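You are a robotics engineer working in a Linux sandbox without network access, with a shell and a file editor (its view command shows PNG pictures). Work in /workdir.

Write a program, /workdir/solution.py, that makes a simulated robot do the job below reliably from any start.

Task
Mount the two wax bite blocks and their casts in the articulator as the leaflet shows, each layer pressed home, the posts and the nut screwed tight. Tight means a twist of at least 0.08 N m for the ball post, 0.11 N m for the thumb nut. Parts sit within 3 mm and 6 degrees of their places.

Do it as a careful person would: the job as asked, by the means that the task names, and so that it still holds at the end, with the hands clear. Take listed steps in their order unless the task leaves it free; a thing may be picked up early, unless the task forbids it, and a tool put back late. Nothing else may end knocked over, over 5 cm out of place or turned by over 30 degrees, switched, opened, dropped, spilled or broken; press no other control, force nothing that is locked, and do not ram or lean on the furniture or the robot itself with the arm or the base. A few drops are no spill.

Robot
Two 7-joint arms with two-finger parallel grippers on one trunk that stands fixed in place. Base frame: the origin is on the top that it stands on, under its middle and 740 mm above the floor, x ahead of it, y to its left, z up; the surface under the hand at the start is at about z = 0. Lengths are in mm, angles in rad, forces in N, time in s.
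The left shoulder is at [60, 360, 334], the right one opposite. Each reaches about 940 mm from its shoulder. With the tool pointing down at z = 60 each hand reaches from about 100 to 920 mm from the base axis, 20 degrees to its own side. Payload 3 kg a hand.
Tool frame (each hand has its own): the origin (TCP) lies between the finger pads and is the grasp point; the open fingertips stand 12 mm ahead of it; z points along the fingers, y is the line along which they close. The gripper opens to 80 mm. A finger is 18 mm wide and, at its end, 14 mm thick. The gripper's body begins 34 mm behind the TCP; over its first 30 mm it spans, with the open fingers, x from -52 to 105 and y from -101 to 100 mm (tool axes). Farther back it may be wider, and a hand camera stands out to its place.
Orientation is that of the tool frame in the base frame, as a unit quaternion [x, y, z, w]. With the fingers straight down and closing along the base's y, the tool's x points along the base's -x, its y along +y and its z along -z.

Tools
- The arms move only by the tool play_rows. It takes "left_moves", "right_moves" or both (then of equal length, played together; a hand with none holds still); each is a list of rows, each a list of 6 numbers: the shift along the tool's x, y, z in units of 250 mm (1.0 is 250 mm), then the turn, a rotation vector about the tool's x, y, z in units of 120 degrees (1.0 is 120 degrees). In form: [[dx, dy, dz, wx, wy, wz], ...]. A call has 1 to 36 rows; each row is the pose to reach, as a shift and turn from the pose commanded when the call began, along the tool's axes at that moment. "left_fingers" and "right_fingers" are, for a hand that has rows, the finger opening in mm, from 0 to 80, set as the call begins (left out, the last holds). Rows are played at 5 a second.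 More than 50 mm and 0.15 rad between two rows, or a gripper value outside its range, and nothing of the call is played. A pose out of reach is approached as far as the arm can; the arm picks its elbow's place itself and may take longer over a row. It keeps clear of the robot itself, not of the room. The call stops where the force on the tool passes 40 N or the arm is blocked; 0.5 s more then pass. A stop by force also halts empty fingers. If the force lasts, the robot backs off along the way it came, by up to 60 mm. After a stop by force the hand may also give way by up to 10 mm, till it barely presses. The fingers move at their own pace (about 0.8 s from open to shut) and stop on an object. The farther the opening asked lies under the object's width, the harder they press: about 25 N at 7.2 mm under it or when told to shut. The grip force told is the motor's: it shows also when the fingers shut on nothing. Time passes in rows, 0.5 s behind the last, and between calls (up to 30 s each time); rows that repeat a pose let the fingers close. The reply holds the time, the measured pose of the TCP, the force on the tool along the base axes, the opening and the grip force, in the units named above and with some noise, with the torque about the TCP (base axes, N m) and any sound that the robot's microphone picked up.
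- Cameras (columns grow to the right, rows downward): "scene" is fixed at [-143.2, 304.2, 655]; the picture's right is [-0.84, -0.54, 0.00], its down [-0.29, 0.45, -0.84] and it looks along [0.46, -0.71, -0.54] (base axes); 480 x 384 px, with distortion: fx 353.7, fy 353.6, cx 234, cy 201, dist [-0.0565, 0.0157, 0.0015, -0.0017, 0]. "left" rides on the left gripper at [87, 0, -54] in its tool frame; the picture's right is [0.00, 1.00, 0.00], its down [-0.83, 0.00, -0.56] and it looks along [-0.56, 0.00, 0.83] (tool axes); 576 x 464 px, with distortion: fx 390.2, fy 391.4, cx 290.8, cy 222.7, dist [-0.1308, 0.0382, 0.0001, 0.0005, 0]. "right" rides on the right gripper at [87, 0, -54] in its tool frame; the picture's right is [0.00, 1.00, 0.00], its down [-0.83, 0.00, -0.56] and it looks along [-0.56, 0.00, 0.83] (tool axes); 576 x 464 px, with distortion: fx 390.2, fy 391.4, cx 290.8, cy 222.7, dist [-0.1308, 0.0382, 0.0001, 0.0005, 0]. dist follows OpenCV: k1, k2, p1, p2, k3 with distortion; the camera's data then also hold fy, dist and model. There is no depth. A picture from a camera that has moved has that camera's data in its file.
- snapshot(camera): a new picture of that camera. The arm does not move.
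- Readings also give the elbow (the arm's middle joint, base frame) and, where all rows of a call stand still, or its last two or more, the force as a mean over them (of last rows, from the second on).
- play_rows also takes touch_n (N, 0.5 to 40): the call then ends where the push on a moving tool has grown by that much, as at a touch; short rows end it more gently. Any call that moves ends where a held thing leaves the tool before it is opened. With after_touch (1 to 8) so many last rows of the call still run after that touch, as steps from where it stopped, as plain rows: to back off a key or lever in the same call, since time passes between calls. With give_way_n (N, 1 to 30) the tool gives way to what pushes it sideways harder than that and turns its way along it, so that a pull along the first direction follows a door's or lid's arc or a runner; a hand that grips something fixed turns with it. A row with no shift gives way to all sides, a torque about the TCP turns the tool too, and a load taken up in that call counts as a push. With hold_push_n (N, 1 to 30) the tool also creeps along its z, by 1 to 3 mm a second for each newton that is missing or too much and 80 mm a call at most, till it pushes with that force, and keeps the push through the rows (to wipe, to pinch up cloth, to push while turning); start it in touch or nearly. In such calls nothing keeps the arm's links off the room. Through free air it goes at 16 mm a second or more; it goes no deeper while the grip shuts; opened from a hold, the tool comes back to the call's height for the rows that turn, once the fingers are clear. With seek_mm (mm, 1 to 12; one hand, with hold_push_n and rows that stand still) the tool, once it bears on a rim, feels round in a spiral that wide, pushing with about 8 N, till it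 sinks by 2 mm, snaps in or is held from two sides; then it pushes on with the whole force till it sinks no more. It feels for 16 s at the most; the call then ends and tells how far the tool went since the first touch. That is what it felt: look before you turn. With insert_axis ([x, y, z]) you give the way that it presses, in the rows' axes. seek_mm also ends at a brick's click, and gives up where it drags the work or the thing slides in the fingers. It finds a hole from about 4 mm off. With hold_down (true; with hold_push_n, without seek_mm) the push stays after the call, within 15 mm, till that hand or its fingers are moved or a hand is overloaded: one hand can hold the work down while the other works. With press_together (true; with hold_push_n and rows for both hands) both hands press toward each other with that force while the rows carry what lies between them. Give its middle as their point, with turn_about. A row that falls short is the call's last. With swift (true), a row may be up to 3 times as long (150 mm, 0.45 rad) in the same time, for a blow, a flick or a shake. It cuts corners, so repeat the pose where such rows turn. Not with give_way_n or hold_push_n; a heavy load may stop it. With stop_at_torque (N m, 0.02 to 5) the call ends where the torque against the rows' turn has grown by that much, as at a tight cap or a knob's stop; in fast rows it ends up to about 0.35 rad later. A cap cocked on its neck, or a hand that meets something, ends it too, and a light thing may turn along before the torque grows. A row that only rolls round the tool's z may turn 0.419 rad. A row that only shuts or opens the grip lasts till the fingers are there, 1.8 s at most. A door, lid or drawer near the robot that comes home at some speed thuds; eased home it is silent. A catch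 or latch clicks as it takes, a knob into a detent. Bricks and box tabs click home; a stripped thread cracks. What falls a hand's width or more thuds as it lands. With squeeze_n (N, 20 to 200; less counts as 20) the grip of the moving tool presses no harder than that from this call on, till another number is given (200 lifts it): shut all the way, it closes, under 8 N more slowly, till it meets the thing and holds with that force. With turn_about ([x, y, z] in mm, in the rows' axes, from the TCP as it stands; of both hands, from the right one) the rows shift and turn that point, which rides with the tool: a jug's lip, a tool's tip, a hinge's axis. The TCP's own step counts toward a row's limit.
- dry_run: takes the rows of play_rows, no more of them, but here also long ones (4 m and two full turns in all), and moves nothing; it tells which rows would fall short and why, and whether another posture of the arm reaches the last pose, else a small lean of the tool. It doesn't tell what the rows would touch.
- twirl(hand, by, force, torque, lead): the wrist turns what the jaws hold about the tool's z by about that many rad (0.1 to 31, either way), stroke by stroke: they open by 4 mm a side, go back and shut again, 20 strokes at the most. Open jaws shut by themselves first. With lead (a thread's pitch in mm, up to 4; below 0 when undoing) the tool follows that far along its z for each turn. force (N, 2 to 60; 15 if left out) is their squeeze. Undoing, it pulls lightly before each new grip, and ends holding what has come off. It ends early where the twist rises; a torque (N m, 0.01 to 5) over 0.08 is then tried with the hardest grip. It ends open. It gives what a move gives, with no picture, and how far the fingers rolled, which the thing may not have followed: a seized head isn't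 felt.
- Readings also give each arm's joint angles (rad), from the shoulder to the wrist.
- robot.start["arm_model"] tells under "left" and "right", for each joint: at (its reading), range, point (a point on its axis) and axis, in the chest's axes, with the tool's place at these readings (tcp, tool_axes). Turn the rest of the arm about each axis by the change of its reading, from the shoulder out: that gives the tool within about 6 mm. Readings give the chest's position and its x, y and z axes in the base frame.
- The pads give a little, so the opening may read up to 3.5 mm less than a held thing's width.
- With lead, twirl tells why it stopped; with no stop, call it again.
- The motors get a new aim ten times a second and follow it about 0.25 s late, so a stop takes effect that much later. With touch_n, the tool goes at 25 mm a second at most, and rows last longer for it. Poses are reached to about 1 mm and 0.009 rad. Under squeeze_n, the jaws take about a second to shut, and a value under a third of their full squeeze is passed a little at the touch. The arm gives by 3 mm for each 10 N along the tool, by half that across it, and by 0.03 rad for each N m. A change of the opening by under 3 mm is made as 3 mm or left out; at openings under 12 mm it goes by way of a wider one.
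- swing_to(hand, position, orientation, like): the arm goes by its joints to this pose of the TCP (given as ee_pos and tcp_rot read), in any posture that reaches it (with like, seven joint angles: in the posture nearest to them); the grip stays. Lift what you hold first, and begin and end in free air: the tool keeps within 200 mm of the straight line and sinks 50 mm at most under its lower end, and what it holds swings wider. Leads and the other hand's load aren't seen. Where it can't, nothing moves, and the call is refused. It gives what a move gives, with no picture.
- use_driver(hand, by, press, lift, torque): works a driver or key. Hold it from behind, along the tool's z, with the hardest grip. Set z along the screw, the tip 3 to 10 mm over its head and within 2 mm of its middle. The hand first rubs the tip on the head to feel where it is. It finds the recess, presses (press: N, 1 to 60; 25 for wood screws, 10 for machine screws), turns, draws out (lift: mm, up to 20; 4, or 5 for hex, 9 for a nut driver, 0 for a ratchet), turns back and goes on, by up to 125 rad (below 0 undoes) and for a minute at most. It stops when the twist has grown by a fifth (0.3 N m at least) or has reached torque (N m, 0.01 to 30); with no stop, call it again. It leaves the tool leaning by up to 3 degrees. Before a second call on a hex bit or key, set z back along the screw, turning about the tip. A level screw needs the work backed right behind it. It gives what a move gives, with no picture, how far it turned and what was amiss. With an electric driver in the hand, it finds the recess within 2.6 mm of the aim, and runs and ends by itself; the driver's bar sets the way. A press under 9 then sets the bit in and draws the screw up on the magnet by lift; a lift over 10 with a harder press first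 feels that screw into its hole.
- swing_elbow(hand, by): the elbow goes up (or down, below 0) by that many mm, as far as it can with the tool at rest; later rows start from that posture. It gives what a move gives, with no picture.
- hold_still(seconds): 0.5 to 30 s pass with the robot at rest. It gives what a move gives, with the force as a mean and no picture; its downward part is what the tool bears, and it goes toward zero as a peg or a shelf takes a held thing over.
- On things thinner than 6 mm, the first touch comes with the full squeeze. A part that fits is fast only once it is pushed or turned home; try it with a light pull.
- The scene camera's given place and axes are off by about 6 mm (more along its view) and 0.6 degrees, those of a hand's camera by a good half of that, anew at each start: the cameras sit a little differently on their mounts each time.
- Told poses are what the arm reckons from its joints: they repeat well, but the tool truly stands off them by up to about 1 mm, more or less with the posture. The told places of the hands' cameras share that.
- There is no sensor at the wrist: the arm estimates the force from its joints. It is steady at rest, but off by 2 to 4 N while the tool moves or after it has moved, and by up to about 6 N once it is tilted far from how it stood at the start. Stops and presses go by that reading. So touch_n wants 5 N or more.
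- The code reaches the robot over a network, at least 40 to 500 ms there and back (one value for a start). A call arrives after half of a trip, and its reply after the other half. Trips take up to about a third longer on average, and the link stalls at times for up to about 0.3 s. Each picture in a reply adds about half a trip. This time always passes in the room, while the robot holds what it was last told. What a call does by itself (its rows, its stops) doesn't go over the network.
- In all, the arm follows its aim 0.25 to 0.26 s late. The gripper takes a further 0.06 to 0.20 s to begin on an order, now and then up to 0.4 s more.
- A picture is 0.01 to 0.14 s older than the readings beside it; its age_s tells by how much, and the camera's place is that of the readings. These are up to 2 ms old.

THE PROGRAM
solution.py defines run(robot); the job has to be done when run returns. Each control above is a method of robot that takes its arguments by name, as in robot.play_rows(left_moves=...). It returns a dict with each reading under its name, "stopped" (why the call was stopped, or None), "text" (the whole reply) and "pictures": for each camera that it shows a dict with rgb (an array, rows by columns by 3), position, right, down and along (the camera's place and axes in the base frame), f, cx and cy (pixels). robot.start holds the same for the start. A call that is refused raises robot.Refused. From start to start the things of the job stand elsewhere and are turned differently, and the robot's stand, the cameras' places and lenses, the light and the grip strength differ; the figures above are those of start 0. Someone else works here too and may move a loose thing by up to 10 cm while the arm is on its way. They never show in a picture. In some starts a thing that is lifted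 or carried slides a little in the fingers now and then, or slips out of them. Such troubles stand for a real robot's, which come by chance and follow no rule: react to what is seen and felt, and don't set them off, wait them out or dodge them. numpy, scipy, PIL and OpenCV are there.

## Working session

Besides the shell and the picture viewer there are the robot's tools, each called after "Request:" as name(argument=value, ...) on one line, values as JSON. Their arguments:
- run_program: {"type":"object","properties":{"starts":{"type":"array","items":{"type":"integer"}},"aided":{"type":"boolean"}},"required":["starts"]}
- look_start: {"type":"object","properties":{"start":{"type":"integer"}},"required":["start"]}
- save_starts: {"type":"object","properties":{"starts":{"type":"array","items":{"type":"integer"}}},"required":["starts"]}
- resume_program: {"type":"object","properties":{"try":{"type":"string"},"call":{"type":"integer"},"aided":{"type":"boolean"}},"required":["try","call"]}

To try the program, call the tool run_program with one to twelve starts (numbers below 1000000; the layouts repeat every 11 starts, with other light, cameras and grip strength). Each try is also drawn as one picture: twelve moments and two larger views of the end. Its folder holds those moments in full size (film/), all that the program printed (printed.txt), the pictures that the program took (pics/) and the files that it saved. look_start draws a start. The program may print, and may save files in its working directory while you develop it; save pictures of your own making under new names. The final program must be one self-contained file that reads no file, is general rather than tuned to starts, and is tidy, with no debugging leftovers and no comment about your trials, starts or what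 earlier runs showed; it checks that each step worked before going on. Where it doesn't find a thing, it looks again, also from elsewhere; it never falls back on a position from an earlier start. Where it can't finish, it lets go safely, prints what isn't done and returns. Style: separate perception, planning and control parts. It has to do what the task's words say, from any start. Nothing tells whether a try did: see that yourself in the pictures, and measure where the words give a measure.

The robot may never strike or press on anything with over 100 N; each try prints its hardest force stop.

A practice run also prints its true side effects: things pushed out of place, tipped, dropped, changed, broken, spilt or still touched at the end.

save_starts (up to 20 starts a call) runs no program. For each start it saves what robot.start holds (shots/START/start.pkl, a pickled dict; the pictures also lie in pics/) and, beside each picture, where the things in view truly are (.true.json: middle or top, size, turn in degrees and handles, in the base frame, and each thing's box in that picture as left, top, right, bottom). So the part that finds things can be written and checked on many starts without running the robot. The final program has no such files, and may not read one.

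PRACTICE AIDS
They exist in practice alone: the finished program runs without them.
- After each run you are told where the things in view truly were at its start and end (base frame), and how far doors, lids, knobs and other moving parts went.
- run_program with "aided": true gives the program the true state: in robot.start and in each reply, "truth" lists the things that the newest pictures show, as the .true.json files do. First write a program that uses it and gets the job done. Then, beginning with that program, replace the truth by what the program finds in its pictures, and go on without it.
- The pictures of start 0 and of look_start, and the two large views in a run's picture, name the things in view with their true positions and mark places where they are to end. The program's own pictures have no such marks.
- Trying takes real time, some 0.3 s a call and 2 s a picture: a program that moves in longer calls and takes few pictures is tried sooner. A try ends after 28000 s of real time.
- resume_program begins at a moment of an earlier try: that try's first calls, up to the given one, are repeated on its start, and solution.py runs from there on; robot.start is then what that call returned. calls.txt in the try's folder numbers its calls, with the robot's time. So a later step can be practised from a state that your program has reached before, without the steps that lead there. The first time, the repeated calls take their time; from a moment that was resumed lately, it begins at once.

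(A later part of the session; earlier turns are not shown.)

```bash
cd /workdir; cat src/10_geometry.py src/20_models.py src/25_parts.py
```

```text
import contextlib
import functools
import itertools
import re
from dataclasses import dataclass, field, replace

import cv2
import numpy as np
from scipy.interpolate import CubicSpline
from scipy.ndimage import gaussian_filter1d, maximum_filter1d
from scipy.spatial.distance import cdist
from scipy.spatial.transform import Rotation


# ----------------------------------------------------------------------------------------------
# Geometry. Poses are 4 x 4 matrices, lengths are in mm, angles in degrees unless said otherwise.
# ----------------------------------------------------------------------------------------------

def pose_of(position=(0, 0, 0), rotation=None):
    pose = np.eye(4)
    pose[:3, 3] = position
    if rotation is not None:
        pose[:3, :3] = rotation
    return pose


def shift(x=0.0, y=0.0, z=0.0):
    return pose_of((x, y, z))


NOWHERE = shift(1e4)


def spin(vector):
    """Rotation matrix of a rotation vector in rad."""
    return cv2.Rodrigues(np.asarray(vector, float))[0]


def spin_of(rotation):
    return Rotation.from_matrix(rotation[:3, :3]).as_rotvec()


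def turn(axis, degrees):
    return pose_of(rotation=spin(np.eye(3)["xyz".index(axis)] * np.radians(degrees)))


def inverse(pose):
    return pose_of(-pose[:3, :3].T @ pose[:3, 3], pose[:3, :3].T)


def rigid(pose):
    """The pose without the rounding errors that products of matrices gather."""
    return pose_of(pose[:3, 3], spin(spin_of(pose)))


def apply(pose, points):
    return np.asarray(points, float) @ pose[:3, :3].T + pose[:3, 3]


def yaw_of(pose):
    return np.degrees(np.arctan2(pose[1, 0] - pose[0, 1], pose[0, 0] + pose[1, 1]))


def lean_of(pose):
    return np.degrees(np.arccos(np.clip(pose[2, 2], -1, 1)))


def level(pose):
    return pose_of(pose[:3, 3]) @ turn("z", yaw_of(pose))


def at_height(pose, z):
    return pose_of((pose[0, 3], pose[1, 3], z), pose[:3, :3])


def above(pose, height):
    return shift(z=height) @ pose


def wrap(degrees):
    return (degrees + 180) % 360 - 180


def unit(vectors):
    return vectors / np.maximum(np.linalg.norm(vectors, axis=-1, keepdims=True), 1e-9)


def distance(a, b):
    return float(np.linalg.norm(a[:3, 3] - b[:3, 3]))


def angle(a, b):
    return float(np.degrees(np.linalg.norm(spin_of(inverse(a) @ b))))


def between(a, b, share):
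    rotation = a[:3, :3] @ spin(spin_of(inverse(a) @ b) * share)
    return pose_of(a[:3, 3] + share * (b[:3, 3] - a[:3, 3]), rotation)


class Mesh:
    """Closed shells, each lofted through rings of equally many points."""

    CREASE = np.cos(np.radians(55))

    def __init__(self, *lofts):
        self.lofts = [np.asarray(loft, float) for loft in lofts]
        points, faces, count = [], [], 0
        for loft in self.lofts:
            shell_points, shell_faces = self._shell(loft)
            points.append(shell_points)
            faces.append(shell_faces + count)
            count += len(shell_points)
        self.points, self.faces = np.vstack(points), np.vstack(faces)
        a, b, c = self.points[self.faces].transpose(1, 0, 2)
        self.normals = unit(np.cross(b - a, c - a))
        sides = np.sort(self.faces[:, [0, 1, 1, 2, 2, 0]].reshape(-1, 2), axis=1)
        order = np.lexsort(sides.T)
        self.edges, self.edge_faces = sides[order[::2]], (order // 3).reshape(-1, 2)
        first, second = self.normals[self.edge_faces].transpose(1, 0, 2)
        self.creases = (first * second).sum(1) < self.CREASE

    @staticmethod
    def _shell(loft):
        rings, size = loft.shape[:2]
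        points = np.vstack([loft.reshape(-1, 3), loft[0].mean(0), loft[-1].mean(0)])
        here, beside = np.arange(size), (np.arange(size) + 1) % size
        last, hub = (rings - 1) * size, np.full(size, rings * size)
        faces = [np.c_[beside, here, hub], np.c_[last + here, last + beside, hub + 1]]
        for start in range(0, last, size):
            faces += [np.c_[here, beside, beside + size] + start, np.c_[here, beside + size, here + size] + start]
        faces = np.vstack(faces)
        return points, faces if np.linalg.det(points[faces]).sum() > 0 else faces[:, ::-1]


def mirrored(half):
    """Outline from its half at x >= 0."""
    half = np.asarray(half, float)
    return np.vstack([half, (half[half[:, 0] > 0] * (-1, 1))[::-1]])


def rounded(outline, radius):
    """Outline with its corners replaced by curves that begin so far from them."""
    back, ahead = (unit(np.roll(outline, step, 0) - outline) * radius for step in (1, -1))
    curves = [outline + back * (1 - s) ** 2 + ahead * s ** 2 for s in (0, 0.33, 0.67, 1)]
    return np.stack(curves, 1).reshape(-1, 2)


def prism(outline, levels):
    """Loft of an outline through (scale, height) levels."""
    return [np.c_[outline * scale, np.full(len(outline), z)] for scale, z in levels]


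def slab(outline, bottom, top, hub):
    """Loft of a flat plate whose outline is star-shaped about the hub."""
    return np.array(prism(outline - hub, [(1e-3, bottom), (1, bottom), (1, top), (1e-3, top)])) + (*hub, 0)


def lathe(profile, x=0.0, y=0.0, sides=20):
    """Loft of a (radius, height) profile about an upright axis."""
    angles = np.arange(sides) * 2 * np.pi / sides
    circle = np.c_[np.cos(angles), np.sin(angles)] * 2 / (1 + np.cos(np.pi / sides))
    return np.array(prism(circle, profile)) + (x, y, 0)


def block(x, y, z):
    return prism(np.array([(x[0], y[0]), (x[1], y[0]), (x[1], y[1]), (x[0], y[1])]), [(1, z[0]), (1, z[1])])


def sweep(half_arch, section, end=1.0, stations=21, swell=0.0):
    """Loft of an (outward, height) section along an arch; swell moves its outer half out at each station."""
    half = np.asarray(half_arch, float)
    curve = CubicSpline(np.linspace(-1, 1, 2 * len(half) - 1), np.vstack([(half[:0:-1] * (-1, 1)), half]))
    along = np.linspace(-end, end, stations)
    outward = unit(curve(along, 1)[:, ::-1] * (1, -1))
    offset, height = np.asarray(section, float).T
    offset = offset + np.outer(np.broadcast_to(swell, stations), offset > 0)
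    plan = curve(along)[:, None] + outward[:, None] * offset[..., None]
    return np.dstack([plan, np.tile(height, (stations, 1))])


@functools.cache
def surface_balls(mesh):
    """Small balls spread over the surface of a mesh, its corners included."""
    shares = np.array([(a, b, 16 - a - b) for a in range(17) for b in range(17 - a)]) / 16
    points = (shares @ mesh.points[mesh.faces]).reshape(-1, 3)
    points = points[np.argsort(-np.linalg.norm(points - points.mean(0), axis=1))]
    points = points[np.unique(np.floor(points / 8), axis=0, return_index=True)[1]]
    return np.c_[points, np.full(len(points), 0.5)]


def placed_balls(mesh, pose):
    balls = surface_balls(mesh)
    return np.c_[apply(pose, balls[:, :3]), balls[:, 3]]


def joined(groups):
    return np.vstack([np.zeros((0, 4)), *groups])


# ----------------------------------------------------------------------------------------------
# The kit. In a part's frame x runs across, y to the rear and z up from where the part rests.
# ----------------------------------------------------------------------------------------------

KEYS = ((18, 13), (-18, 13), (0, -16))
STUDS = ((50, 64), (-50, 64))
PEG = (0, -68)
PLATE_OUTLINE = mirrored([(0, -29), (15.3, -27.9), (24.1, -24.9), (30.1, -19.9), (33.7, -12.8), (34.9, 0),
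                          (33.7, 12.8), (30.1, 19.9), (24.1, 24.9), (15.3, 27.9), (0, 29)])
CAST_OUTLINE = mirrored([(0, -30.4), (19, -24.9), (33, 2), (33, 20), (25, 28.5)])
CAST_ARCH = [(0, -22), (8.5, -18.4), (15, -9.6), (19.6, 1), (22, 11), (23.5, 23.5)]
WAX_ARCH = [(0, -15.2), (7.6, -12), (14.3, -4.6), (18.7, 5.3), (21.6, 15.5), (23.5, 27.4)]


def keys(z, places=KEYS):
    return [lathe([(3.5, z), (3.2, z + 2.5), (2, z + 5)], x, y, 10) for x, y in places]


def spot(radius, z, x=0, y=0):
    return lathe([(radius, z), (radius, z + 0.05)], x, y, 12)


def heel(side):
    angles = np.arange(8) * np.pi / 4
    return [np.c_[side * (x + half_width * np.cos(angles)), np.full(8, y), z + half_height * np.sin(angles)]
            for x, half_width, y, z, half_height in ((23.1, 13.2, 21, 15.1, 7.6), (23.8, 9.9, 29, 14.6, 4.9),
                                                     (24.2, 5.5, 33.6, 11.6, 5.5))]


MESHES = {
    "base": Mesh(
        slab(rounded(mirrored([(22, -90), (40, -20), (40, 35), (66, 46), (66, 80)]), 4), 3.5, 13, (0, 60)),
        spot(6.8, 13), *keys(13), lathe([(3.9, 13), (3.6, 16), (2.2, 19)], *PEG, 10),
        *[lathe([(3, 13), (3, 21.5), (2, 22.5)], x, y, 10) for x, y in STUDS]),
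    "white plate": Mesh(prism(PLATE_OUTLINE, [(1, 0), (1, 6.5), (0.93, 13.5), (0.99, 19), (0.985, 20)]), *keys(20)),
    "horseshoe cast": Mesh(
        prism(CAST_OUTLINE, [(1, 0), (1, 6.8)]), heel(1), heel(-1),
        sweep(CAST_ARCH, [(8.2, 6.6), (12.8, 14.9), (12.1, 17.6), (-7.9, 19.8), (-12.2, 15), (-8.1, 6.7)]),
        sweep(CAST_ARCH, [(6.4, 19.4), (4.8, 24.9), (3, 26.4), (-3.8, 26.4), (-4.3, 25.3), (-7.7, 19.6)], 0.9, 17)),
    "horseshoe block": Mesh(
        sweep(WAX_ARCH, [(9.3, 0.9), (8.3, 5.8), (-7.9, 6.5), (-9.6, 1.2)]),
        sweep(WAX_ARCH, [(8.2, 5.8), (5.7, 13), (5.9, 17), (4.4, 20.2), (-5, 20.2), (-6.4, 17), (-6, 12), (-8, 5.8)], 0.93)),
    "palate block": Mesh(
        sweep(WAX_ARCH, [(9.3, 20.1), (7, 15.5), (-6.1, 11.8), (-9.5, 19.7)]),
        sweep(WAX_ARCH, [(6.7, 15.5), (4.9, 3.2), (4.2, 0.8), (-4.6, 0.8), (-6.4, 3.5), (-6.6, 13.1)], 0.94),
        [np.c_[np.array([15.1, 6.3, -6.3, -15.1]) * scale, np.full(4, y), [19.2, 20, 20, 19.2]]
         for scale, y in ((0.3, -8), (1, 26))]),
    "keyed cast": Mesh(
        prism(CAST_OUTLINE, [(1, 8.8), (1, 21.3)]), *keys(21.3),
        sweep([(0, -20), (7, -17.5), (13, -11), (17.5, -2), (20.5, 9), (22, 21)],
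              [(6.5, 8.8), (4.5, 2), (0, 0), (-4.5, 2), (-6.5, 8.8)], 1, 11)),
    "blue plate": Mesh(
        prism(PLATE_OUTLINE, [(0.99, 0), (1, 1.5), (1, 6.5), (0.91, 10), (0.99, 14.8)]),
        prism(PLATE_OUTLINE, [(1, 14.8), (1, 20.2)]), *keys(20.2, [(0, 18)]),
        lathe([(3, 20.2), (3, 36), (2, 37)], sides=10)),
    "post": Mesh(lathe([(9, 0), (9, 66), (9.4, 66.5), (9.4, 93), (3, 101), (3, 107), (4.3, 108.5), (5, 111),
                        (4.3, 113.5), (2.5, 115.3), (0.5, 116)])),
    "incisal table": Mesh(lathe([(14.7, 0), (14.5, 9.5), (16, 9.6), (16, 13)], sides=28)),
    "top arm": Mesh(
        slab(rounded(mirrored([(12, -81), (16, -30), (16, 40), (62, 52), (62, 76)]), 3), 9.2, 17, (0, 60)),
        *[spot(3.4, 17, 0, y) for y in (0, 18, PEG[1])], lathe([(8.8, 0), (8.8, 9.2)], *PEG, 12),
        *[lathe([(10.2, 0), (10.2, 9.2)], x, y, 12) for x, y in STUDS]),
    "thumb nut": Mesh(lathe([(8, 0), (8, 4), (13.1, 4.1), (13.1, 14.8)], sides=24), spot(3.2, 14.8)),
    "incisal pin": Mesh(lathe([(0.8, 0), (2.9, 5), (2.9, 113), (7, 113.1), (7, 127)], sides=14)),
    "rack": Mesh(block((-22, 22), (-78, 78), (0, 34))),
}


# ----------------------------------------------------------------------------------------------
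# The hand, in the tool frame
# ----------------------------------------------------------------------------------------------

DOWN = turn("y", 180)
PAD_CENTRE = 3.0
PALM_BOXES = np.array([
    ((-19, -100, -60), (19, 100, -35)), ((-25, -102, -112), (25, 102, -60)), ((-31, -45, -112), (31, 45, -60)),
    ((-52, -19, -84), (0, 19, -45)), ((-47, -30, -190), (47, 30, -110)), ((-33, -47, -190), (33, 47, -110)),
    ((-38, -93, -162), (38, 0, -112)), ((-6, 0, -127), (6, 104, -110))], float)
CAMERA_BOXES = np.array([
    ((0, -8, -100), (55, 8, -78)), ((55, -8, -90), (80, 8, -66)),
    ((76, -18, -84), (105, 18, -47)), ((100, -18, -76), (114, 18, -58))], float)
HAND_BOXES = np.vstack([PALM_BOXES, CAMERA_BOXES])
FINGER_PAD = ((8.7, 0.1, 9.6, -5.6), (8.5, 0.2, 9.6, 9.7), (5.8, 0.2, 10.2, 11.9))
FINGER_BACK = ((8.8, 9.6, 14.4, -5.8), (8.7, 9.5, 14.3, 8.5), (7.3, 9.8, 14.5, 10.8))
FINGER_SHANK = ((10, 23, 33, -34), (9.2, 8.2, 15.5, -5.9))


def finger_mesh(opening, pieces=(FINGER_PAD, FINGER_BACK, FINGER_SHANK)):
    return Mesh(*[[[(x, side * (opening / 2 + y), z) for x, y in ((w, inner), (w, outer), (-w, outer), (-w, inner))]
                   for w, inner, outer, z in piece] for piece in pieces for side in (1, -1)])


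def finger_boxes(opening):
    one = np.array([((-9, 0, -6), (9, 14.5, 12)), ((-10, 8, -20), (10, 24, -6)), ((-10, 16, -34), (10, 33, -20))])
    one = one + (0, opening / 2, 0)
    return np.vstack([one, np.sort(one * (1, -1, 1), axis=1)])


def gripper_boxes(opening):
    return np.vstack([HAND_BOXES, finger_boxes(opening)])


# ----------------------------------------------------------------------------------------------
# The leaflet: what goes where, and where each part may be held
# ----------------------------------------------------------------------------------------------

@dataclass(frozen=True)
class Grip:
    """Where the pads meet a part: their middle (x, y), the height of their tips, and the turns about the
    part's z at which they may close (0 closes along y). A rough grip serves to carry but not to mount."""
    point: tuple
    turns: tuple
    width: float
    opening: float
    cost: float = 0.0
    rough: bool = False
    aside: float = 0.0

    def pose(self, yaw, tilt, roll=0.0):
        """The tool in the part's frame; a positive tilt raises the camera's side of the hand."""
        reach = 9 * (np.cos(np.radians(tilt)) + abs(np.sin(np.radians(tilt))))
        middle = shift(*self.point) @ turn("z", yaw) @ shift(self.aside * np.sign(tilt), 0, reach)
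        return middle @ turn("x", roll) @ turn("y", tilt) @ DOWN @ shift(z=-PAD_CENTRE)


def both_sides(point, yaw, *rest):
    """A grip and its mirror image."""
    return tuple(Grip((side * point[0], *point[1:]), (side * yaw, side * yaw + 180), *rest) for side in (1, -1))


@dataclass(frozen=True, eq=False)
class Part:
    """The seat is the part's pose in the base's frame; from lead_in above it on, the part may meet what guides it,
    and it goes down with the given force. The push is where the fingertips can press on it. A part either snaps
    home, or is screwed down its thread's length up to a torque, or just rests."""
    name: str
    kind: str
    seat: np.ndarray
    grips: tuple
    push: Grip = None
    snaps: bool = True
    thread: float = 0.0
    torque: float = 0.0
    lead_in: float = 6.0
    force: float = 20.0
    squeeze: float = 200.0
    rolls: tuple = (0,)

    @property
    def mesh(self):
        return MESHES[self.kind]

    @property
    def round(self):
        return self.kind in ROUND


ROUND = ("post", "incisal table", "thumb nut", "incisal pin")
ACROSS, ALONG, ALL_ROUND = (90, 270), (0, 180), tuple(range(0, 360, 10))
PLATE_GRIPS = (Grip((0, 0, 4), ACROSS, 69.7, 80, 0.2), Grip((0, 0, 4), ALONG, 57.6, 70),
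               *both_sides((0, 0, 4), 35, 68.5, 80, 1.0), *both_sides((0, 0, 4), 60, 72, 80, 1.0),
               Grip((0, 0, 4), ACROSS, 69.7, 80, 0.9, aside=7), Grip((0, 0, 4), ALONG, 57.6, 70, 0.7, aside=7))
BASE = Part("articulator base", "base", np.eye(4), (Grip((0, -46, 3.5), ACROSS, 71, 80),))
RACK = Part("post holder", "rack", np.eye(4), ())
LEAFLET = (
    Part("white-topped plate", "white plate", shift(z=13), PLATE_GRIPS,
         Grip((0, 0, 20), ACROSS, 0, 14)),
    Part("horseshoe cast", "horseshoe cast", shift(z=33), (Grip((0, 6, 5), ACROSS, 70, 80),),
         Grip((0, 0, 27), ACROSS, 0, 28)),
    Part("horseshoe bite block", "horseshoe block", shift(0, -7.8, 54.0), both_sides((20.8, 12, 10), 75, 10, 24),
         Grip((0, 5, 20.5), ACROSS, 0, 26)),
    Part("palate bite block", "palate block", shift(0, -7.8, 74.0),
         (Grip((0, 10, 4), ACROSS, 62, 74), Grip((0, 1, 4), ALONG, 51, 66, 0.5),
          Grip((0, 17, 7), ACROSS, 63, 76, 0.7, True), *both_sides((5.9, 8.5, 4), 124, 65, 78, 1.0, True)),
         Grip((0, 5, 20.3), ACROSS, 0, 26), squeeze=20),
    Part("keyed cast", "keyed cast", shift(z=87.3),
         (Grip((0, 7, 8), ACROSS, 66, 78), Grip((0, -1, 8), ALONG, 58.5, 72), *both_sides((1.5, 4.5, 8), 125, 68, 80, 1.0)),
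         Grip((0, 0, 21.3), ACROSS, 0, 14)),
    Part("blue-topped plate", "blue plate", shift(z=108.5), PLATE_GRIPS,
         Grip((0, 0, 20.2), ACROSS, 0, 42)),
    *(Part(f"{name} ball post", "post", shift(*stud, 13), (Grip((0, 0, 79), ALL_ROUND, 18, 36),),
           snaps=False, thread=3, torque=0.125, lead_in=10, force=5) for name, stud in zip(("first", "second"), STUDS)),
    Part("incisal table", "incisal table", shift(*PEG, 13),
         (Grip((0, 0, 3), ALL_ROUND, 31.5, 44), Grip((0, 0, 3), ALL_ROUND, 31.5, 44, 0.3, aside=4)),
         Grip((0, 0, 13), ALL_ROUND, 0, 0), force=28),
    Part("top arm", "top arm", shift(z=119.5), (Grip((0, 24, 10.5), ACROSS, 32, 48),),
         snaps=False, lead_in=17.5, force=6, rolls=(0, -7, 7)),
    Part("thumb nut", "thumb nut", shift(z=136.5), (Grip((0, 0, 5.5), ALL_ROUND, 26, 40),),
         snaps=False, thread=5.5, torque=0.165, lead_in=10, force=5),
    Part("incisal pin", "incisal pin", shift(*PEG, 26), (Grip((0, 0, 114), ALL_ROUND, 14, 34),),
         snaps=False, lead_in=111, force=3),
)
TABLE, TOP_ARM, NUT, PIN = LEAFLET[-4:]
RACK_HOLES = {"post": (-55, 0, 55), "incisal pin": (-55, 55)}
KEY_MARKS = {"white plate": Mesh(*keys(20)), "blue plate": Mesh(*keys(20.2, [(0, 18)]))}


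def without(things, part):
    return {other: pose for other, pose in things.items() if other is not part}


def seat_of(part, things):
    return things[BASE] @ part.seat


def on_articulator(part, things):
    return distance(things[part], seat_of(part, things)) < 14


def rack_holes(part, things):
    """The poses in which a post or the pin can stand in the rack."""
    return [things[RACK] @ shift(0, y, 6) for y in RACK_HOLES.get(part.kind, ())]


def rack_hole_at(part, pose, things):
    return next((hole for hole in rack_holes(part, things) if distance(hole, pose) < 15), None)


def off_seat(part, things):
    return inverse(seat_of(part, things)) @ things[part]


def seated(part, things, rise=0.0):
    """Whether the part is in its place, or no more than so much above it."""
    off = off_seat(part, things)
    return (np.hypot(*off[:2, 3]) < 2.5 and -3 < off[2, 3] < 2.5 + rise and lean_of(off) < 4
            and (part.round or abs(yaw_of(off)) < 4))


def before(part):
    """The base and what stands on it when it is the part's turn."""
    return [BASE, *LEAFLET[:LEAFLET.index(part)]] if part in LEAFLET else [BASE]


def assembled(part, things):
    """The things as they will stand when it is the part's turn."""
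    return {**things, **{other: seat_of(other, things) for other in before(part)}}


class Setback(Exception):
    """A step did not go as planned."""


class Blocked(Setback):
    """An arm cannot get to a pose."""


class NotFound(Setback):
    """The pictures do not show a thing."""
```

```bash
cd /workdir; cat src/30_vision.py src/33_detect.py
```

```text
# ----------------------------------------------------------------------------------------------
# Perception, part 1: pictures, and the fit of a mesh to the edges in them
# ----------------------------------------------------------------------------------------------

CAMERA_MOUNT = pose_of((87.0, 0.0, -54.0), Rotation.from_matrix(
    [[0, -0.8266, -0.5628], [1, 0, 0], [0, -0.5628, 0.8266]]).as_matrix())


class View:
    """A picture with its camera. The correction is the camera's true pose in its told frame; the opening is that
    of the fingers which show in it."""

    def __init__(self, picture, correction, opening):
        axes = np.array([picture["right"], picture["down"], picture["along"]], float).T
        told = pose_of(picture["position"], Rotation.from_matrix(axes).as_matrix())
        self.camera = told @ correction
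        self.tool = told @ inverse(CAMERA_MOUNT)
        self.opening = opening
        self.rgb = np.asarray(picture["rgb"])[..., :3].astype(np.float32)
        self.focal = np.array([picture["f"], picture.get("fy", picture["f"])], float)
        self.centre = np.array([picture["cx"], picture["cy"]], float)
        self.lens = np.array(picture.get("dist", np.zeros(5)), float)
        self.size = np.array(self.rgb.shape[1::-1])
        self.tones = cv2.GaussianBlur(np.sqrt(self.rgb + 8) * 20, (0, 0), 0.6)

    def project(self, points):
        local = apply(inverse(self.camera), points)
        x, y = np.moveaxis(np.clip(local[..., :2] / np.maximum(local[..., 2:], 1.0), -1.5, 1.5), -1, 0)
        k1, k2, p1, p2, k3 = self.lens
        r2 = x * x + y * y
        radial = 1 + r2 * (k1 + r2 * (k2 + r2 * k3))
        bent = np.stack([x * radial + 2 * p1 * x * y + p2 * (r2 + 2 * x * x),
                         y * radial + 2 * p2 * x * y + p1 * (r2 + 2 * y * y)], -1)
        return bent * self.focal + self.centre

    def rays(self, pixels):
        matrix = np.array([[self.focal[0], 0, self.centre[0]], [0, self.focal[1], self.centre[1]], [0, 0, 1]])
        flat = cv2.undistortPoints(np.asarray(pixels, float).reshape(-1, 1, 2), matrix, self.lens)[:, 0]
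        return unit(np.c_[flat, np.ones(len(flat))] @ self.camera[:3, :3].T)

    def on_plane(self, pixels, z):
        rays, origin = self.rays(pixels), self.camera[:3, 3]
        return origin + rays * ((z - origin[2]) / np.minimum(rays[:, 2:], -1e-3))

    def inside(self, pixels, margin=3):
        return ((pixels >= margin) & (pixels <= self.size - 1 - margin)).all(-1)

    def hidden(self, points, bodies):
        """Which points have one of the (mesh, pose) bodies between them and the camera."""
        origin = self.camera[:3, 3]
        rays = (points - origin).astype(np.float32)
        limit = 1 + 0.6 / np.linalg.norm(rays, axis=1, keepdims=True)
        hidden = np.zeros(len(points), bool)
        for mesh, pose in bodies:
            corners = (apply(pose, mesh.points) - origin)[mesh.faces]
            corners = corners[np.linalg.det(corners) < -1e-3]
            a, b, c = (rays @ row.T for row in np.linalg.inv(corners).astype(np.float32).transpose(2, 0, 1))
            hidden |= ((np.minimum(np.minimum(a, b), c) > 0) & (a + b + c > limit)).any(1)
        return hidden


def sample(image, pixels):
    pixels = pixels.astype(np.float32)
    return cv2.remap(image, pixels[..., 0], pixels[..., 1], cv2.INTER_LINEAR, borderMode=cv2.BORDER_REPLICATE)


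@dataclass
class Outline:
    """Points on the edges of a mesh that a view should show."""
    edges: np.ndarray
    shares: np.ndarray
    points: np.ndarray
    pixels: np.ndarray
    normals: np.ndarray


def outline(view, mesh, pose, others=(), spacing=4.0):
    eye = apply(inverse(pose), view.camera[:3, 3])
    facing = (((eye - mesh.points[mesh.faces[:, 0]]) * mesh.normals).sum(1) > 0)[mesh.edge_faces]
    edges = mesh.edges[(facing[:, 0] != facing[:, 1]) | (mesh.creases & facing.all(1))]
    ends = view.project(apply(pose, mesh.points))[edges]
    lengths = np.linalg.norm(ends[:, 1] - ends[:, 0], axis=1)
    reached = np.cumsum(lengths)
    spacing = min(spacing, reached[-1] / 24)
    marks = np.arange(spacing / 2, reached[-1], spacing)
    index = np.searchsorted(reached, marks)
    edges, shares = edges[index], (1 - (reached[index] - marks) / lengths[index])[:, None]
    first, second = mesh.points[edges].transpose(1, 0, 2)
    points = first + shares * (second - first)
    pixels = view.project(apply(pose, points))
    along = unit(view.project(apply(pose, points + unit(second - first) * 0.2)) - pixels)
    keep = view.inside(pixels, 4)
    keep[keep] = ~view.hidden(apply(pose, points[keep]), [(mesh, pose), *others])
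    return Outline(edges[keep], shares[keep], points[keep], pixels[keep], along[keep, ::-1] * (1, -1))


def edge_profiles(view, pixels, normals, reach):
    """Strength of the edge across each normal, at whole pixel offsets from -reach to reach."""
    across = pixels[:, None] + normals[:, None] * np.arange(-reach - 1, reach + 2)[:, None]
    along = (normals[:, ::-1] * (1, -1))[:, None]
    tones = sum(sample(view.tones, across + along * step) for step in (-1.5, 0, 1.5)) / 3
    slope = (tones[:, 2:] - tones[:, :-2]) / 2
    grey = slope.mean(-1, keepdims=True)
    strength = np.sqrt(grey[..., 0] ** 2 + 3 * ((slope - grey) ** 2).mean(-1))
    return strength * view.inside(across[:, 1:-1], 1)


def edge_peaks(profiles):
    """Offsets, to a fraction of a pixel, and weights (0 to 1) of the edges in the profiles."""
    left, middle, right = profiles[:, :-2], profiles[:, 1:-1], profiles[:, 2:]
    peak = (middle > left) & (middle >= right)
    fraction = np.where(peak, (left - right) / np.minimum(2 * (left - 2 * middle + right), -1e-6), 0)
    offsets = np.arange(middle.shape[1]) - middle.shape[1] // 2 + fraction
    nearby = maximum_filter1d(middle, 7, axis=1)
    return offsets, peak * middle ** 2 / (middle ** 2 + 9) * middle / np.maximum(nearby, 1e-6)


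def nudge(step):
    """Pose of a small step: three shifts, then three turns in degrees."""
    return pose_of(step[:3], spin(np.radians(step[3:])))


@dataclass
class Fit:
    pose: np.ndarray
    support: float = 0.0
    count: int = 0
    spread: np.ndarray = field(default_factory=lambda: np.full(6, np.inf))


def fit_edges(scenes, pose, doubt, frame=None, search=True):
    """Move a mesh from a guessed pose onto the edges of the pictures.

    A scene is (view, mesh, bodies that may hide it). Doubt is the standard deviation of the guess for
    three shifts and three turns in the given frame, by default the mesh's own.
    """
    frame = pose if frame is None else frame
    local, doubt = inverse(frame) @ pose, np.maximum(np.asarray(doubt, float), 1e-4)

    def measure(step, reach, spacing):
        moved, slopes, profiles = frame @ nudge(step) @ local, [], []
        for view, mesh, others in scenes:
            line = outline(view, mesh, moved, others, spacing)
            if len(line.points):
                poses = [frame @ nudge(step + 0.01 * way) @ local for way in np.eye(6)]
                moves = np.stack([view.project(apply(p, line.points)) - line.pixels for p in poses], 1) / 0.01
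                slopes.append((moves * line.normals[:, None]).sum(-1) * doubt)
                span = reach or int(np.clip(2.5 * np.linalg.norm(slopes[-1], axis=1).max(), 8, 60))
                profiles.append(edge_profiles(view, line.pixels, line.normals, span))
        if sum(map(len, slopes)) < 12:
            return None, None
        width = max(profile.shape[1] for profile in profiles)
        return np.vstack(slopes), np.vstack([np.pad(p, ((0, 0), ((width - p.shape[1]) // 2,) * 2)) for p in profiles])

    step = np.zeros(6)
    for stage, widths in enumerate(((3.0, 2.0, 1.5), (1.5, 1.0, 1.0), (1.0, 0.8, 0.8))):
        if stage == 0 and search:
            slopes, profiles = measure(step, None, 6.0)
            if slopes is None:
                return Fit(pose)
            step = doubt * search_edges(slopes, edge_peaks(profiles)[1])
        slopes, profiles = measure(step, 9, 3.0)
        if slopes is None:
            return Fit(pose)
        change, support, covariance = settle_edges(slopes, *edge_peaks(profiles), step / doubt, widths)
        step = step + doubt * change
    return Fit(rigid(frame @ nudge(step) @ local), support, len(slopes), doubt * np.sqrt(np.diag(covariance)))


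def search_edges(slopes, weights):
    """The step, in units of doubt, that brings most outline points onto edges; found by a narrowing random search."""
    random, middle, rows = np.random.default_rng(0), weights.shape[1] // 2, np.arange(len(weights))
    best, sway = np.zeros((1, 6)), np.median(np.linalg.norm(slopes, axis=1))
    for scale, tries in ((1.2, 4000), (0.35, 60), (0.12, 60), (0.05, 60)):
        blur = float(np.clip(0.3 * scale * sway, 1.0, 4.0))
        merit = np.minimum(gaussian_filter1d(weights ** 2, blur, axis=1, mode="constant") * blur * 2.5, 1.0)
        steps = np.vstack([best, (best[:, None] + scale * random.standard_normal((len(best), tries, 6))).reshape(-1, 6)])
        columns = np.clip(np.rint(steps @ slopes.T).astype(int) + middle, 0, 2 * middle)
        score = merit[rows, columns].mean(1) - 0.004 * (steps ** 2).sum(1)
        best = steps[np.argsort(-score)[:30]]
    return best[0]


def settle_edges(slopes, offsets, weights, start, widths):
    """Least squares with soft matches between outline points and edges, in units of doubt."""
    change = np.zeros(6)
    for width in np.repeat(widths, 3):
        match = weights * np.exp(-0.5 * ((offsets - (slopes @ change)[:, None]) / width) ** 2)
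        found = match.sum(1)
        target = (match * offsets).sum(1) / np.maximum(found, 1e-9)
        trust = found / (found + 0.25) / max(1.0, len(slopes) / 60) / (0.6 * width) ** 2
        normal = slopes.T @ (slopes * trust[:, None]) + np.eye(6)
        change = np.linalg.solve(normal, slopes.T @ (trust * target) - start)
    near = np.abs(offsets - (slopes @ change)[:, None]) < 1.5
    return change, float((weights * near).max(1).mean()), np.linalg.inv(normal)


# ----------------------------------------------------------------------------------------------
# Perception, part 2: finding the parts by their colours and shapes
# ----------------------------------------------------------------------------------------------

# Logarithms of red over green and of blue over green, counted from those of the mat.
HUES = {"mat": (0, 0), "grey": (0.16, 0.08), "teal": (-0.085, 0.05), "wax": (0.88, 0.32), "blue": (-0.29, 0.51),
        "brass": (0.29, -0.4), "wood": (0.26, -0.15), "stone": (-0.03, 0.25), "orange": (0.9, -0.4)}
# The hue of each part, and the height at which it shows its outline from above.
LOOKS = {"base": ("grey", 10), "top arm": ("grey", 14), "white plate": ("grey", 18), "incisal table": ("grey", 10),
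         "horseshoe cast": ("teal", 14), "keyed cast": ("teal", 17), "horseshoe block": ("wax", 8),
         "palate block": ("wax", 14), "blue plate": ("blue", 20), "thumb nut": ("brass", 11), "rack": ("wood", 30)}
CELL = 2.0
GRID = np.stack(np.meshgrid(np.arange(0, 640, CELL), np.arange(-900, 900, CELL), indexing="ij"), -1)


def hue_of(view):
    red, green, blue = np.log(cv2.GaussianBlur(view.rgb, (0, 0), 1.2) + 6).transpose(2, 0, 1)
    return np.dstack([red - green, blue - green])


def mat_hue(views):
    """The hue in which one camera shows the mat: the commonest among the greenest third of its pictures."""
    hues = np.vstack([hue_of(view)[::4, ::4].reshape(-1, 2) for view in views])
    centre = np.median(hues[hues[:, 0] < np.quantile(hues[:, 0], 0.33)], axis=0)
    for _ in range(8):
        centre = hues[np.linalg.norm(hues - centre, axis=1) < 0.06].mean(0)
    return centre


def filled(size, triangles):
    mask = np.zeros(size[::-1], np.uint8)
    for triangle in np.rint(triangles * 4).astype(np.int32):
        cv2.fillConvexPoly(mask, triangle, 1, shift=2)
    return mask


def silhouette(view, mesh, pose):
    return filled(view.size, view.project(apply(pose, mesh.points))[mesh.faces])


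def disc(radius):
    return cv2.getStructuringElement(cv2.MORPH_ELLIPSE, (2 * int(radius) + 1,) * 2)


def own_fingers(view):
    return finger_mesh(view.opening), view.tool


def radius_of(mesh):
    return float(np.linalg.norm(mesh.points[:, :2], axis=1).max())


class Overview:
    """Pictures from above, as (view, hue of the mat in it), and what they tell about each cell of the grid."""

    def __init__(self, shots):
        self.views, self.shares, self.unhidden = [view for view, _ in shots], [], []
        for view, mat in shots:
            misfit = ((hue_of(view)[:, :, None] - mat - list(HUES.values())) ** 2).sum(-1)
            shares = np.exp(-(misfit - misfit.min(-1, keepdims=True)) / 0.003)
            shares = (shares / shares.sum(-1, keepdims=True)).astype(np.float32)
            self.shares.append(dict(zip(HUES, shares.transpose(2, 0, 1))))
            self.unhidden.append(1 - cv2.dilate(silhouette(view, *own_fingers(view)), disc(12)).astype(np.float32))

    def plan(self, images, z):
        """One image for each view, laid onto the plane at this height with the steepest view on top; NaN where unseen."""
        points, total, weights = np.dstack([GRID, np.full(GRID.shape[:2], z)]), 0, 0
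        for view, image, unhidden in zip(self.views, images, self.unhidden):
            pixels = view.project(points)
            weight = view.inside(pixels) * sample(unhidden, pixels) * unit(view.camera[:3, 3] - points)[..., 2] ** 24
            total, weights = total + weight * sample(image, pixels), weights + weight
        return (total / np.where(weights > 1e-12, weights, np.nan)).astype(np.float32)

    def guesses(self, kind, count=3):
        """The (match, pose) pairs where a patch of the part's hue and outline lies on the mat."""
        (hue, z), mesh = LOOKS[kind], MESHES[kind]
        own, mat = (self.plan([shares[name] for shares in self.shares], z) for name in (hue, "mat"))
        inner, outer = np.nan_to_num(own, nan=0.4), np.nan_to_num((1 - own + mat) / 2, nan=0.4)
        middle = int(radius_of(mesh) / CELL) + 6
        yaws, matches = range(0, 1 if kind in ROUND else 360, 10), []
        for yaw in yaws:
            corners = apply(turn("z", yaw), mesh.points)[:, 1::-1] / CELL + middle
            shape = filled((2 * middle + 1,) * 2, corners[mesh.faces])
            core, rim = cv2.erode(shape, disc(1)), cv2.dilate(shape, disc(4)) - cv2.dilate(shape, disc(1))
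            matches.append(cv2.filter2D(inner, -1, core / core.sum()) * cv2.filter2D(outer, -1, rim / rim.sum()))
        best, index, found = np.max(matches, 0), np.argmax(matches, 0), []
        while len(found) < count and best.max() > 0.35:
            cell = np.unravel_index(best.argmax(), best.shape)
            found.append((float(best[cell]), shift(*GRID[cell]) @ turn("z", yaws[index[cell]])))
            best[np.linalg.norm(GRID - GRID[cell], axis=-1) < 40] = 0
        return found

    def fit(self, mesh, guess, doubt, hiders=(), count=2):
        """Fit a mesh in the views that look down on it most steeply."""
        views = [view for view in self.views if view.inside(view.project(guess[:3, 3]), 10)]
        views.sort(key=lambda view: unit(guess[:3, 3] - view.camera[:3, 3])[2])
        return fit_edges([(view, mesh, [own_fingers(view), *hiders]) for view in views[:count]], guess, doubt)

    def mat(self, bodies):
        """The share of bare mat in each cell, if these (mesh, pose) bodies were taken away."""
        covers = [cv2.dilate(sum(silhouette(view, *body) for body in bodies), disc(6)) > 0 for view in self.views]
        return self.plan([np.maximum(shares["mat"], cover) for shares, cover in zip(self.shares, covers)], 0)
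```

```bash
cd /workdir; cat src/35_survey.py src/50_control.py
```

```text
# ----------------------------------------------------------------------------------------------
# Perception, part 3: what stands where
# ----------------------------------------------------------------------------------------------

TRUNK = np.c_[np.linspace((-30, 0, 0), (-90, 0, 500), 12), np.full(12, 65)]
LEAFLET_LEAN, LEAFLET_HEIGHT = 30.0, 270.0


def best_fit(fits):
    return max(fits, key=lambda fit: fit.support)


def camera_correction(views):
    """How a hand camera truly sits on its mount, told from where the finger pads show in pictures from one pose."""
    tool, camera = views[0].tool, views[0].camera
    scenes = [(view, finger_mesh(view.opening, (FINGER_PAD,)), []) for view in views]
    offsets = itertools.product((-5, 0, 5), (-9, -3, 3, 9), (-10, 0, 10))
    guesses = [camera @ shift(*offset) @ inverse(camera) @ tool for offset in offsets]
    fit = best_fit(fit_edges(scenes, guess, (2, 2, 4, 0.05, 0.05, 0.05), frame=camera) for guess in guesses)
    fit = fit_edges(scenes, fit.pose, (3, 3, 5, 0.25, 0.25, 0.3), frame=camera, search=False)
    return replace(fit, pose=inverse(CAMERA_MOUNT) @ inverse(fit.pose) @ camera)


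def fit_widening(scenes, guess, doubt, frame=None):
    """Fit near the guess, and farther from it if that finds clearly more edges."""
    near, far = (fit_edges(scenes, guess, np.multiply(doubt, scale), frame) for scale in (1, 3))
    if far.support > near.support + 0.05:
        return best_fit([near, fit_edges(scenes, far.pose, doubt, frame)])
    return near


def measure_held(view, part, in_hand):
    """The pose of a held part in the tool frame."""
    doubt = (1.0, 1, 0.7, 2, 0.4, 0) if part.kind in RACK_HOLES else (2, 1, 1, 2.5, 2, 2)
    fit = fit_widening([(view, part.mesh, [own_fingers(view)])], view.tool @ in_hand, doubt, view.tool)
    if fit.support < 0.33:
        raise Setback(f"the {part.name} does not sit in the fingers as it was taken")
    return inverse(view.tool) @ fit.pose


def standing_doubt(part, reach):
    """How far a part that stands on the bench or in the rack may be off a guess."""
    lean = 2.5 if part is PIN else 0.1
    return reach, reach, 0.5, lean, lean, 0 if part.round else 1.5 * reach


def union_mesh(parts):
    return Mesh(*[apply(part.seat, loft) for part in parts for loft in part.mesh.lofts])


def room_map(free, balls):
    """For each cell of the grid, how far it is to a cell that is not free or lies under a ball."""
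    free = free.astype(np.uint8)
    for row, column, radius in np.rint(np.c_[balls[:, :2] - GRID[0, 0], balls[:, 3] + 1] / CELL).astype(int).tolist():
        cv2.circle(free, (column, row), radius, 0, -1)
    return cv2.distanceTransform(free, cv2.DIST_L2, 5) * CELL


def in_map(cells, points):
    index = np.clip(np.rint((points - GRID[0, 0]) / CELL).astype(int), 0, np.subtract(cells.shape, 1))
    return cells[index[..., 0], index[..., 1]]


class Bench:
    """The poses of the parts, balls (x, y, z, radius) that fill everything else, and the cells of bare mat."""

    def __init__(self, pedestals):
        self.pedestals = pedestals
        self.things, self.fixtures, self.bare = {}, TRUNK, np.zeros(GRID.shape[:2], bool)

    # From above

    def survey(self, overview, mounted):
        """Find the articulator with its mounted parts, the loose parts, and what else is in the way."""
        built, loose = [BASE, *mounted], [part for part in LEAFLET if part not in mounted]
        base = self.find_stand(overview, BASE, union_mesh(built))
        found = {part: base @ part.seat for part in built}
        if any(part.kind in RACK_HOLES for part in loose):
            found[RACK] = self.find_stand(overview, RACK, RACK.mesh)
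        hiders = [(part.mesh, pose) for part, pose in found.items()]
        finds = [(match + overview_fit.support, part, overview_fit.pose) for part in loose
                 for match, guess in self.guesses(overview, part, found)
                 for overview_fit in [overview.fit(part.mesh, guess, standing_doubt(part, 3), hiders)]]
        for merit, part, pose in sorted(finds, key=lambda find: -find[0]):
            if merit > 1.22 and part not in found and all(distance(pose, found.get(other, NOWHERE)) > 15 for other in loose):
                found[part] = self.by_keys(overview, part, pose)
        missing = [part.name for part in loose if part not in found]
        if missing:
            raise NotFound(f"not found: the {' and the '.join(missing)}")
        self.things.update(found)
        self.map_room(overview.mat([(part.mesh, pose) for part, pose in self.things.items()]))

    def find_stand(self, overview, part, mesh):
        guesses = [pose for _, pose in overview.guesses(part.kind)] + ([self.things[part]] if part in self.things else [])
        fit = best_fit([Fit(NOWHERE), *(overview.fit(mesh, guess, standing_doubt(part, 3)) for guess in guesses)])
        if fit.support < 0.5:
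            raise NotFound(f"not found: the {part.name}")
        return fit.pose

    def guesses(self, overview, part, found):
        """The (match, pose) pairs that are worth a fit: by hue and shape or in the rack, and where it was left."""
        if part.kind in RACK_HOLES:
            guesses = [(0.65, hole) for hole in rack_holes(part, found)]
        else:
            guesses = overview.guesses(part.kind)
        if part in self.things and on_articulator(part, self.things):
            guesses.append((0.75, found[BASE] @ inverse(self.things[BASE]) @ self.things[part]))
        return guesses

    @staticmethod
    def by_keys(overview, part, pose):
        """A plate looks the same when turned half round, but for its keys."""
        if part.kind not in KEY_MARKS:
            return pose
        ways = [overview.fit(part.mesh, pose @ turn("z", yaw), standing_doubt(part, 3)).pose for yaw in (0, 180)]
        return max(ways, key=lambda way: overview.fit(KEY_MARKS[part.kind], way, (0.7, 0.7, 0.3, 0.1, 0.1, 2)).support)

    def map_room(self, mat):
        """The leaflet leans back from the far end of the mat. Other things are taken to be low near the articulator
        and tall away from it."""
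        base, (x, y) = self.things[BASE][:2, 3], GRID.transpose(2, 0, 1)
        self.bare = mat > 0.5
        foot = np.median((x * self.bare).max(0)[np.abs(y[0] - base[1]) < 180])
        along, z = (side.ravel() for side in np.meshgrid(np.arange(-700, 700, 15), np.arange(0, LEAFLET_HEIGHT, 12)))
        leaflet = np.c_[foot + 11 + z * np.tan(np.radians(LEAFLET_LEAN)), along, z, np.full(len(z), 10)]
        taken = cv2.morphologyEx((mat < 0.5).astype(np.uint8), cv2.MORPH_OPEN, disc(2))
        cells = GRID[::6, ::6][taken[::6, ::6] > 0]
        cells = cells[(cells[:, 0] < foot - 10) & (cdist(cells, self.pedestals[:, :2]).min(1) > 100)]
        heights = np.clip(1.5 * (np.linalg.norm(cells - base, axis=1) - 350), 30, 240)
        tops = np.c_[cells, heights - 9, np.full(len(cells), 9)]
        self.fixtures = joined([TRUNK, leaflet, tops, tops[heights > 100] * (1, 1, 0.55, 1)])

    def free_spots(self, part, *layouts):
        """Poses on the mat in which the part has most room in all of these layouts, the best first."""
        balls = joined([self.pedestals, self.fixtures, *(placed_balls(other.mesh, pose) for things in layouts
                                                         for other, pose in without(things, part).items())])
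        balls = balls[balls[:, 2] < 200]
        to_any, to_tall = room_map(self.bare, balls), room_map(np.ones_like(self.bare), balls[balls[:, 2] + balls[:, 3] > 55])
        spots = GRID[::5, ::5][to_any[::5, ::5] > 10]
        spots, found = spots[np.linalg.norm(spots - self.things[BASE][:2, 3], axis=1) < 400], []
        for yaw in (0,) if part.round else yaw_of(self.things[part]) + np.arange(0, 360, 45):
            room = in_map(to_any, spots[:, None] + placed_balls(part.mesh, turn("z", yaw))[:, :2]).min(1)
            merit = np.where(room > 8, np.minimum(room, 30) + np.minimum(in_map(to_tall, spots), 125) / 2, 0)
            for rank in range(8):
                if merit.max(initial=0) > 0:
                    spot = spots[merit.argmax()]
                    found.append((rank, -merit.max(), shift(*spot) @ turn("z", yaw)))
                    merit[np.linalg.norm(spots - spot, axis=1) < 45] = 0
        return [pose for *_, pose in sorted(found, key=lambda item: item[:2])]

    # From close by

    def hiders(self, view, *parts):
        """The bodies that may hide these parts."""
        return [own_fingers(view), *((other.mesh, pose) for other, pose in self.things.items()
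                                     if other not in parts and distance(pose, self.things[parts[0]]) < 220)]

    def locate(self, view, part, doubt=None, pivot=0.0):
        """Measure a part near where it is taken to be; its lean is in doubt about a point so far up its axis."""
        guess = self.things[part]
        fit = fit_widening([(view, part.mesh, self.hiders(view, part))], guess, doubt or standing_doubt(part, 2.5),
                           guess @ shift(z=pivot))
        if fit.support < 0.4:
            raise Setback(f"the {part.name} is not where it was")
        self.things[part] = fit.pose
        return fit.pose

    def locate_standing(self, view, part):
        """Measure a part that is to be taken; the foot of one in the rack is where its hole is."""
        if rack_hole_at(part, self.things[part], self.things) is None:
            return self.locate(view, part)
        self.locate(view, RACK)
        self.things[part] = min(rack_holes(part, self.things), key=functools.partial(distance, self.things[part]))
        return self.locate(view, part, standing_doubt(part, 0.4 if part is PIN else 1.0))

    def locate_articulator(self, view, part):
        """Measure the base together with what has been mounted on it before this part."""
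        scene = (view, union_mesh(before(part)), self.hiders(view, *before(part)))
        fit = fit_edges([scene], at_height(level(self.things[BASE]), 0.2), (2, 2, 0.7, 0.05, 0.05, 1))
        if fit.support < 0.36:
            raise Setback("the articulator is not where it was")
        self.things.update({other: level(fit.pose) @ other.seat for other in before(part)})

    def inspect(self, view, part):
        """Measure a part that has been put on the articulator, and the articulator in the same picture."""
        self.locate_articulator(view, part)
        if part is PIN:
            return self.locate(view, PIN, (1, 1, 1, 1.5, 1.5, 0), PIN.lead_in - 8)
        return self.locate(view, part, (1, 1, 2, 1, 1, 0 if part.round else 2))


# ----------------------------------------------------------------------------------------------
# Control of one arm
# ----------------------------------------------------------------------------------------------

PITCH = 1.0


class Arm:
    def __init__(self, robot, side, sounds):
        self.robot, self.side, self.sounds = robot, side, sounds
        self.chain = Chain(robot.start, side)
        self.correction, self.mat = np.eye(4), None
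        self.note(robot.start)

    def note(self, reply):
        side = self.side
        self.pose = pose_of(reply[f"{side}_ee_pos"], Rotation.from_quat(reply[f"{side}_tcp_rot"]).as_matrix())
        self.joints = np.array(reply[f"{side}_joint angles"])
        self.force, self.torque = np.array(reply[f"{side}_ft_force"]), np.array(reply[f"{side}_torque"])
        self.opening, self.gripping = reply[f"{side}_width"], reply[f"{side}_grasp_force"] > 5
        self.stopped = reply.get("stopped")
        self.listen(reply)

    def listen(self, reply):
        self.sounds += re.findall(r"snap|pop|crack|thud", " ".join(re.findall(r"heard:.*", reply["text"])))
        return reply

    def look(self):
        picture = self.listen(self.robot.snapshot(camera=self.side))["pictures"][self.side]
        return View(picture, self.correction, self.opening)

    def rows(self, targets, pace, spin_pace):
        """Rows that lead through the targets in steps of at most pace mm and spin_pace degrees."""
        poses = [self.pose]
        for target in targets:
            start = poses[-1]
            count = int(np.ceil(max(distance(start, target) / pace, angle(start, target) / spin_pace, 1e-6)))
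            poses += [between(start, target, (index + 1) / count) for index in range(count)]
        steps = [inverse(self.pose) @ pose for pose in poses[1:]]
        return [[*map(float, step[:3, 3] / 250), *map(float, spin_of(step) / np.radians(120))] for step in steps]

    def play(self, rows, fingers=None, **options):
        options[f"{self.side}_moves"] = rows
        if fingers is not None:
            options[f"{self.side}_fingers"] = float(fingers)
        self.note(self.robot.play_rows(**options))

    def can_reach(self, *targets):
        reply = self.listen(self.robot.dry_run(**{f"{self.side}_moves": self.rows(targets, 1000, 80)}))
        return "fall short" not in reply["text"]

    def glide(self, *targets, pace=20.0, spin_pace=7.0, rest=1, **options):
        """Move in straight lines; returns whether the arm ran to the end without a stop."""
        rows = self.rows(targets, pace, spin_pace)
        if len(rows) + rest > 36:
            return self.glide(*targets, pace=pace * 1.15, spin_pace=min(spin_pace * 1.15, 8.4), rest=rest, **options)
        self.play(rows + rows[-1:] * rest, **options)
        return not self.stopped

    def arrive(self, target, **options):
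        """Move through free air and make sure that the tool is there."""
        self.glide(target, rest=2, **options)
        if not self.stopped and (distance(self.pose, target) > 0.3 or angle(self.pose, target) > 0.25):
            self.glide(target, rest=2)
        if self.stopped or distance(self.pose, target) > 2 or angle(self.pose, target) > 1.5:
            raise Setback(f"the {self.side} hand did not get where it should ({self.stopped or 'out of reach'})")

    def set_fingers(self, opening, **options):
        self.play([[0.0] * 6] * 4, opening, **options)

    def swing(self, joints):
        """Go by the joints; where the robot refuses that, lead the tool along the same way."""
        tools = self.chain.forward(np.linspace(self.joints, joints, 9)[1:])[0]
        try:
            self.note(self.robot.swing_to(hand=self.side, position=tools[-1, :3, 3].tolist(), like=joints.tolist(),
                                          orientation=Rotation.from_matrix(tools[-1, :3, :3]).as_quat().tolist()))
        except self.robot.Refused:
            if not self.can_reach(*tools):
                raise Blocked(f"the {self.side} arm cannot get there") from None
            for pair in tools.reshape(-1, 2, 4, 4):
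                if not self.glide(*pair):
                    break
        if self.stopped or distance(self.pose, tools[-1]) > 10:
            raise Setback(f"the {self.side} arm was stopped on its way")

    def creep(self, *targets, touch=9.0):
        """Move at a pace at which a touch does no harm; returns whether nothing was touched."""
        return self.glide(*targets, pace=5.0, spin_pace=4.0, rest=2, touch_n=touch)

    def open_to(self, opening):
        for _ in range(3):
            if abs(self.opening - opening) > 2:
                self.set_fingers(opening)

    def grasp(self, squeeze):
        """Shut the fingers and wait until they stand still."""
        for _ in range(4):
            before = self.opening
            self.set_fingers(0, squeeze_n=squeeze)
            if abs(self.opening - before) < 0.4:
                break

    def press(self, limit, floor, step=1.2):
        """Push down step by step, giving way sideways, until the load reaches the limit, the tool is down at the
        floor or something is heard. Returns the load."""
        unloaded, drift, load, heard = self.force, np.zeros(2), np.zeros(3), len(self.sounds)
        for _ in range(30):
            aside = np.zeros(2)
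            if load[2] > 3.5:
                drift += 0.05 * load[:2]
                aside = np.clip(drift + 0.1 * load[:2], -1, 1)
            self.glide(shift(*aside, -step) @ self.pose, rest=2)
            load = self.force - unloaded
            if self.stopped or load[2] >= limit or self.pose[2, 3] < floor or self.sounds[heard:]:
                break
        return load

    def twirl(self, degrees, squeeze, torque):
        """One screwing stroke, which ends with the fingers open; returns whether the torque was reached."""
        self.note(self.robot.twirl(hand=self.side, by=float(np.radians(degrees)), force=squeeze, torque=torque, lead=PITCH))
        return "torque asked" in (self.stopped or "")

    def ease(self, load):
        """Take a load off the tool."""
        self.glide(shift(*load / 3.3) @ self.pose, pace=2.0)
```

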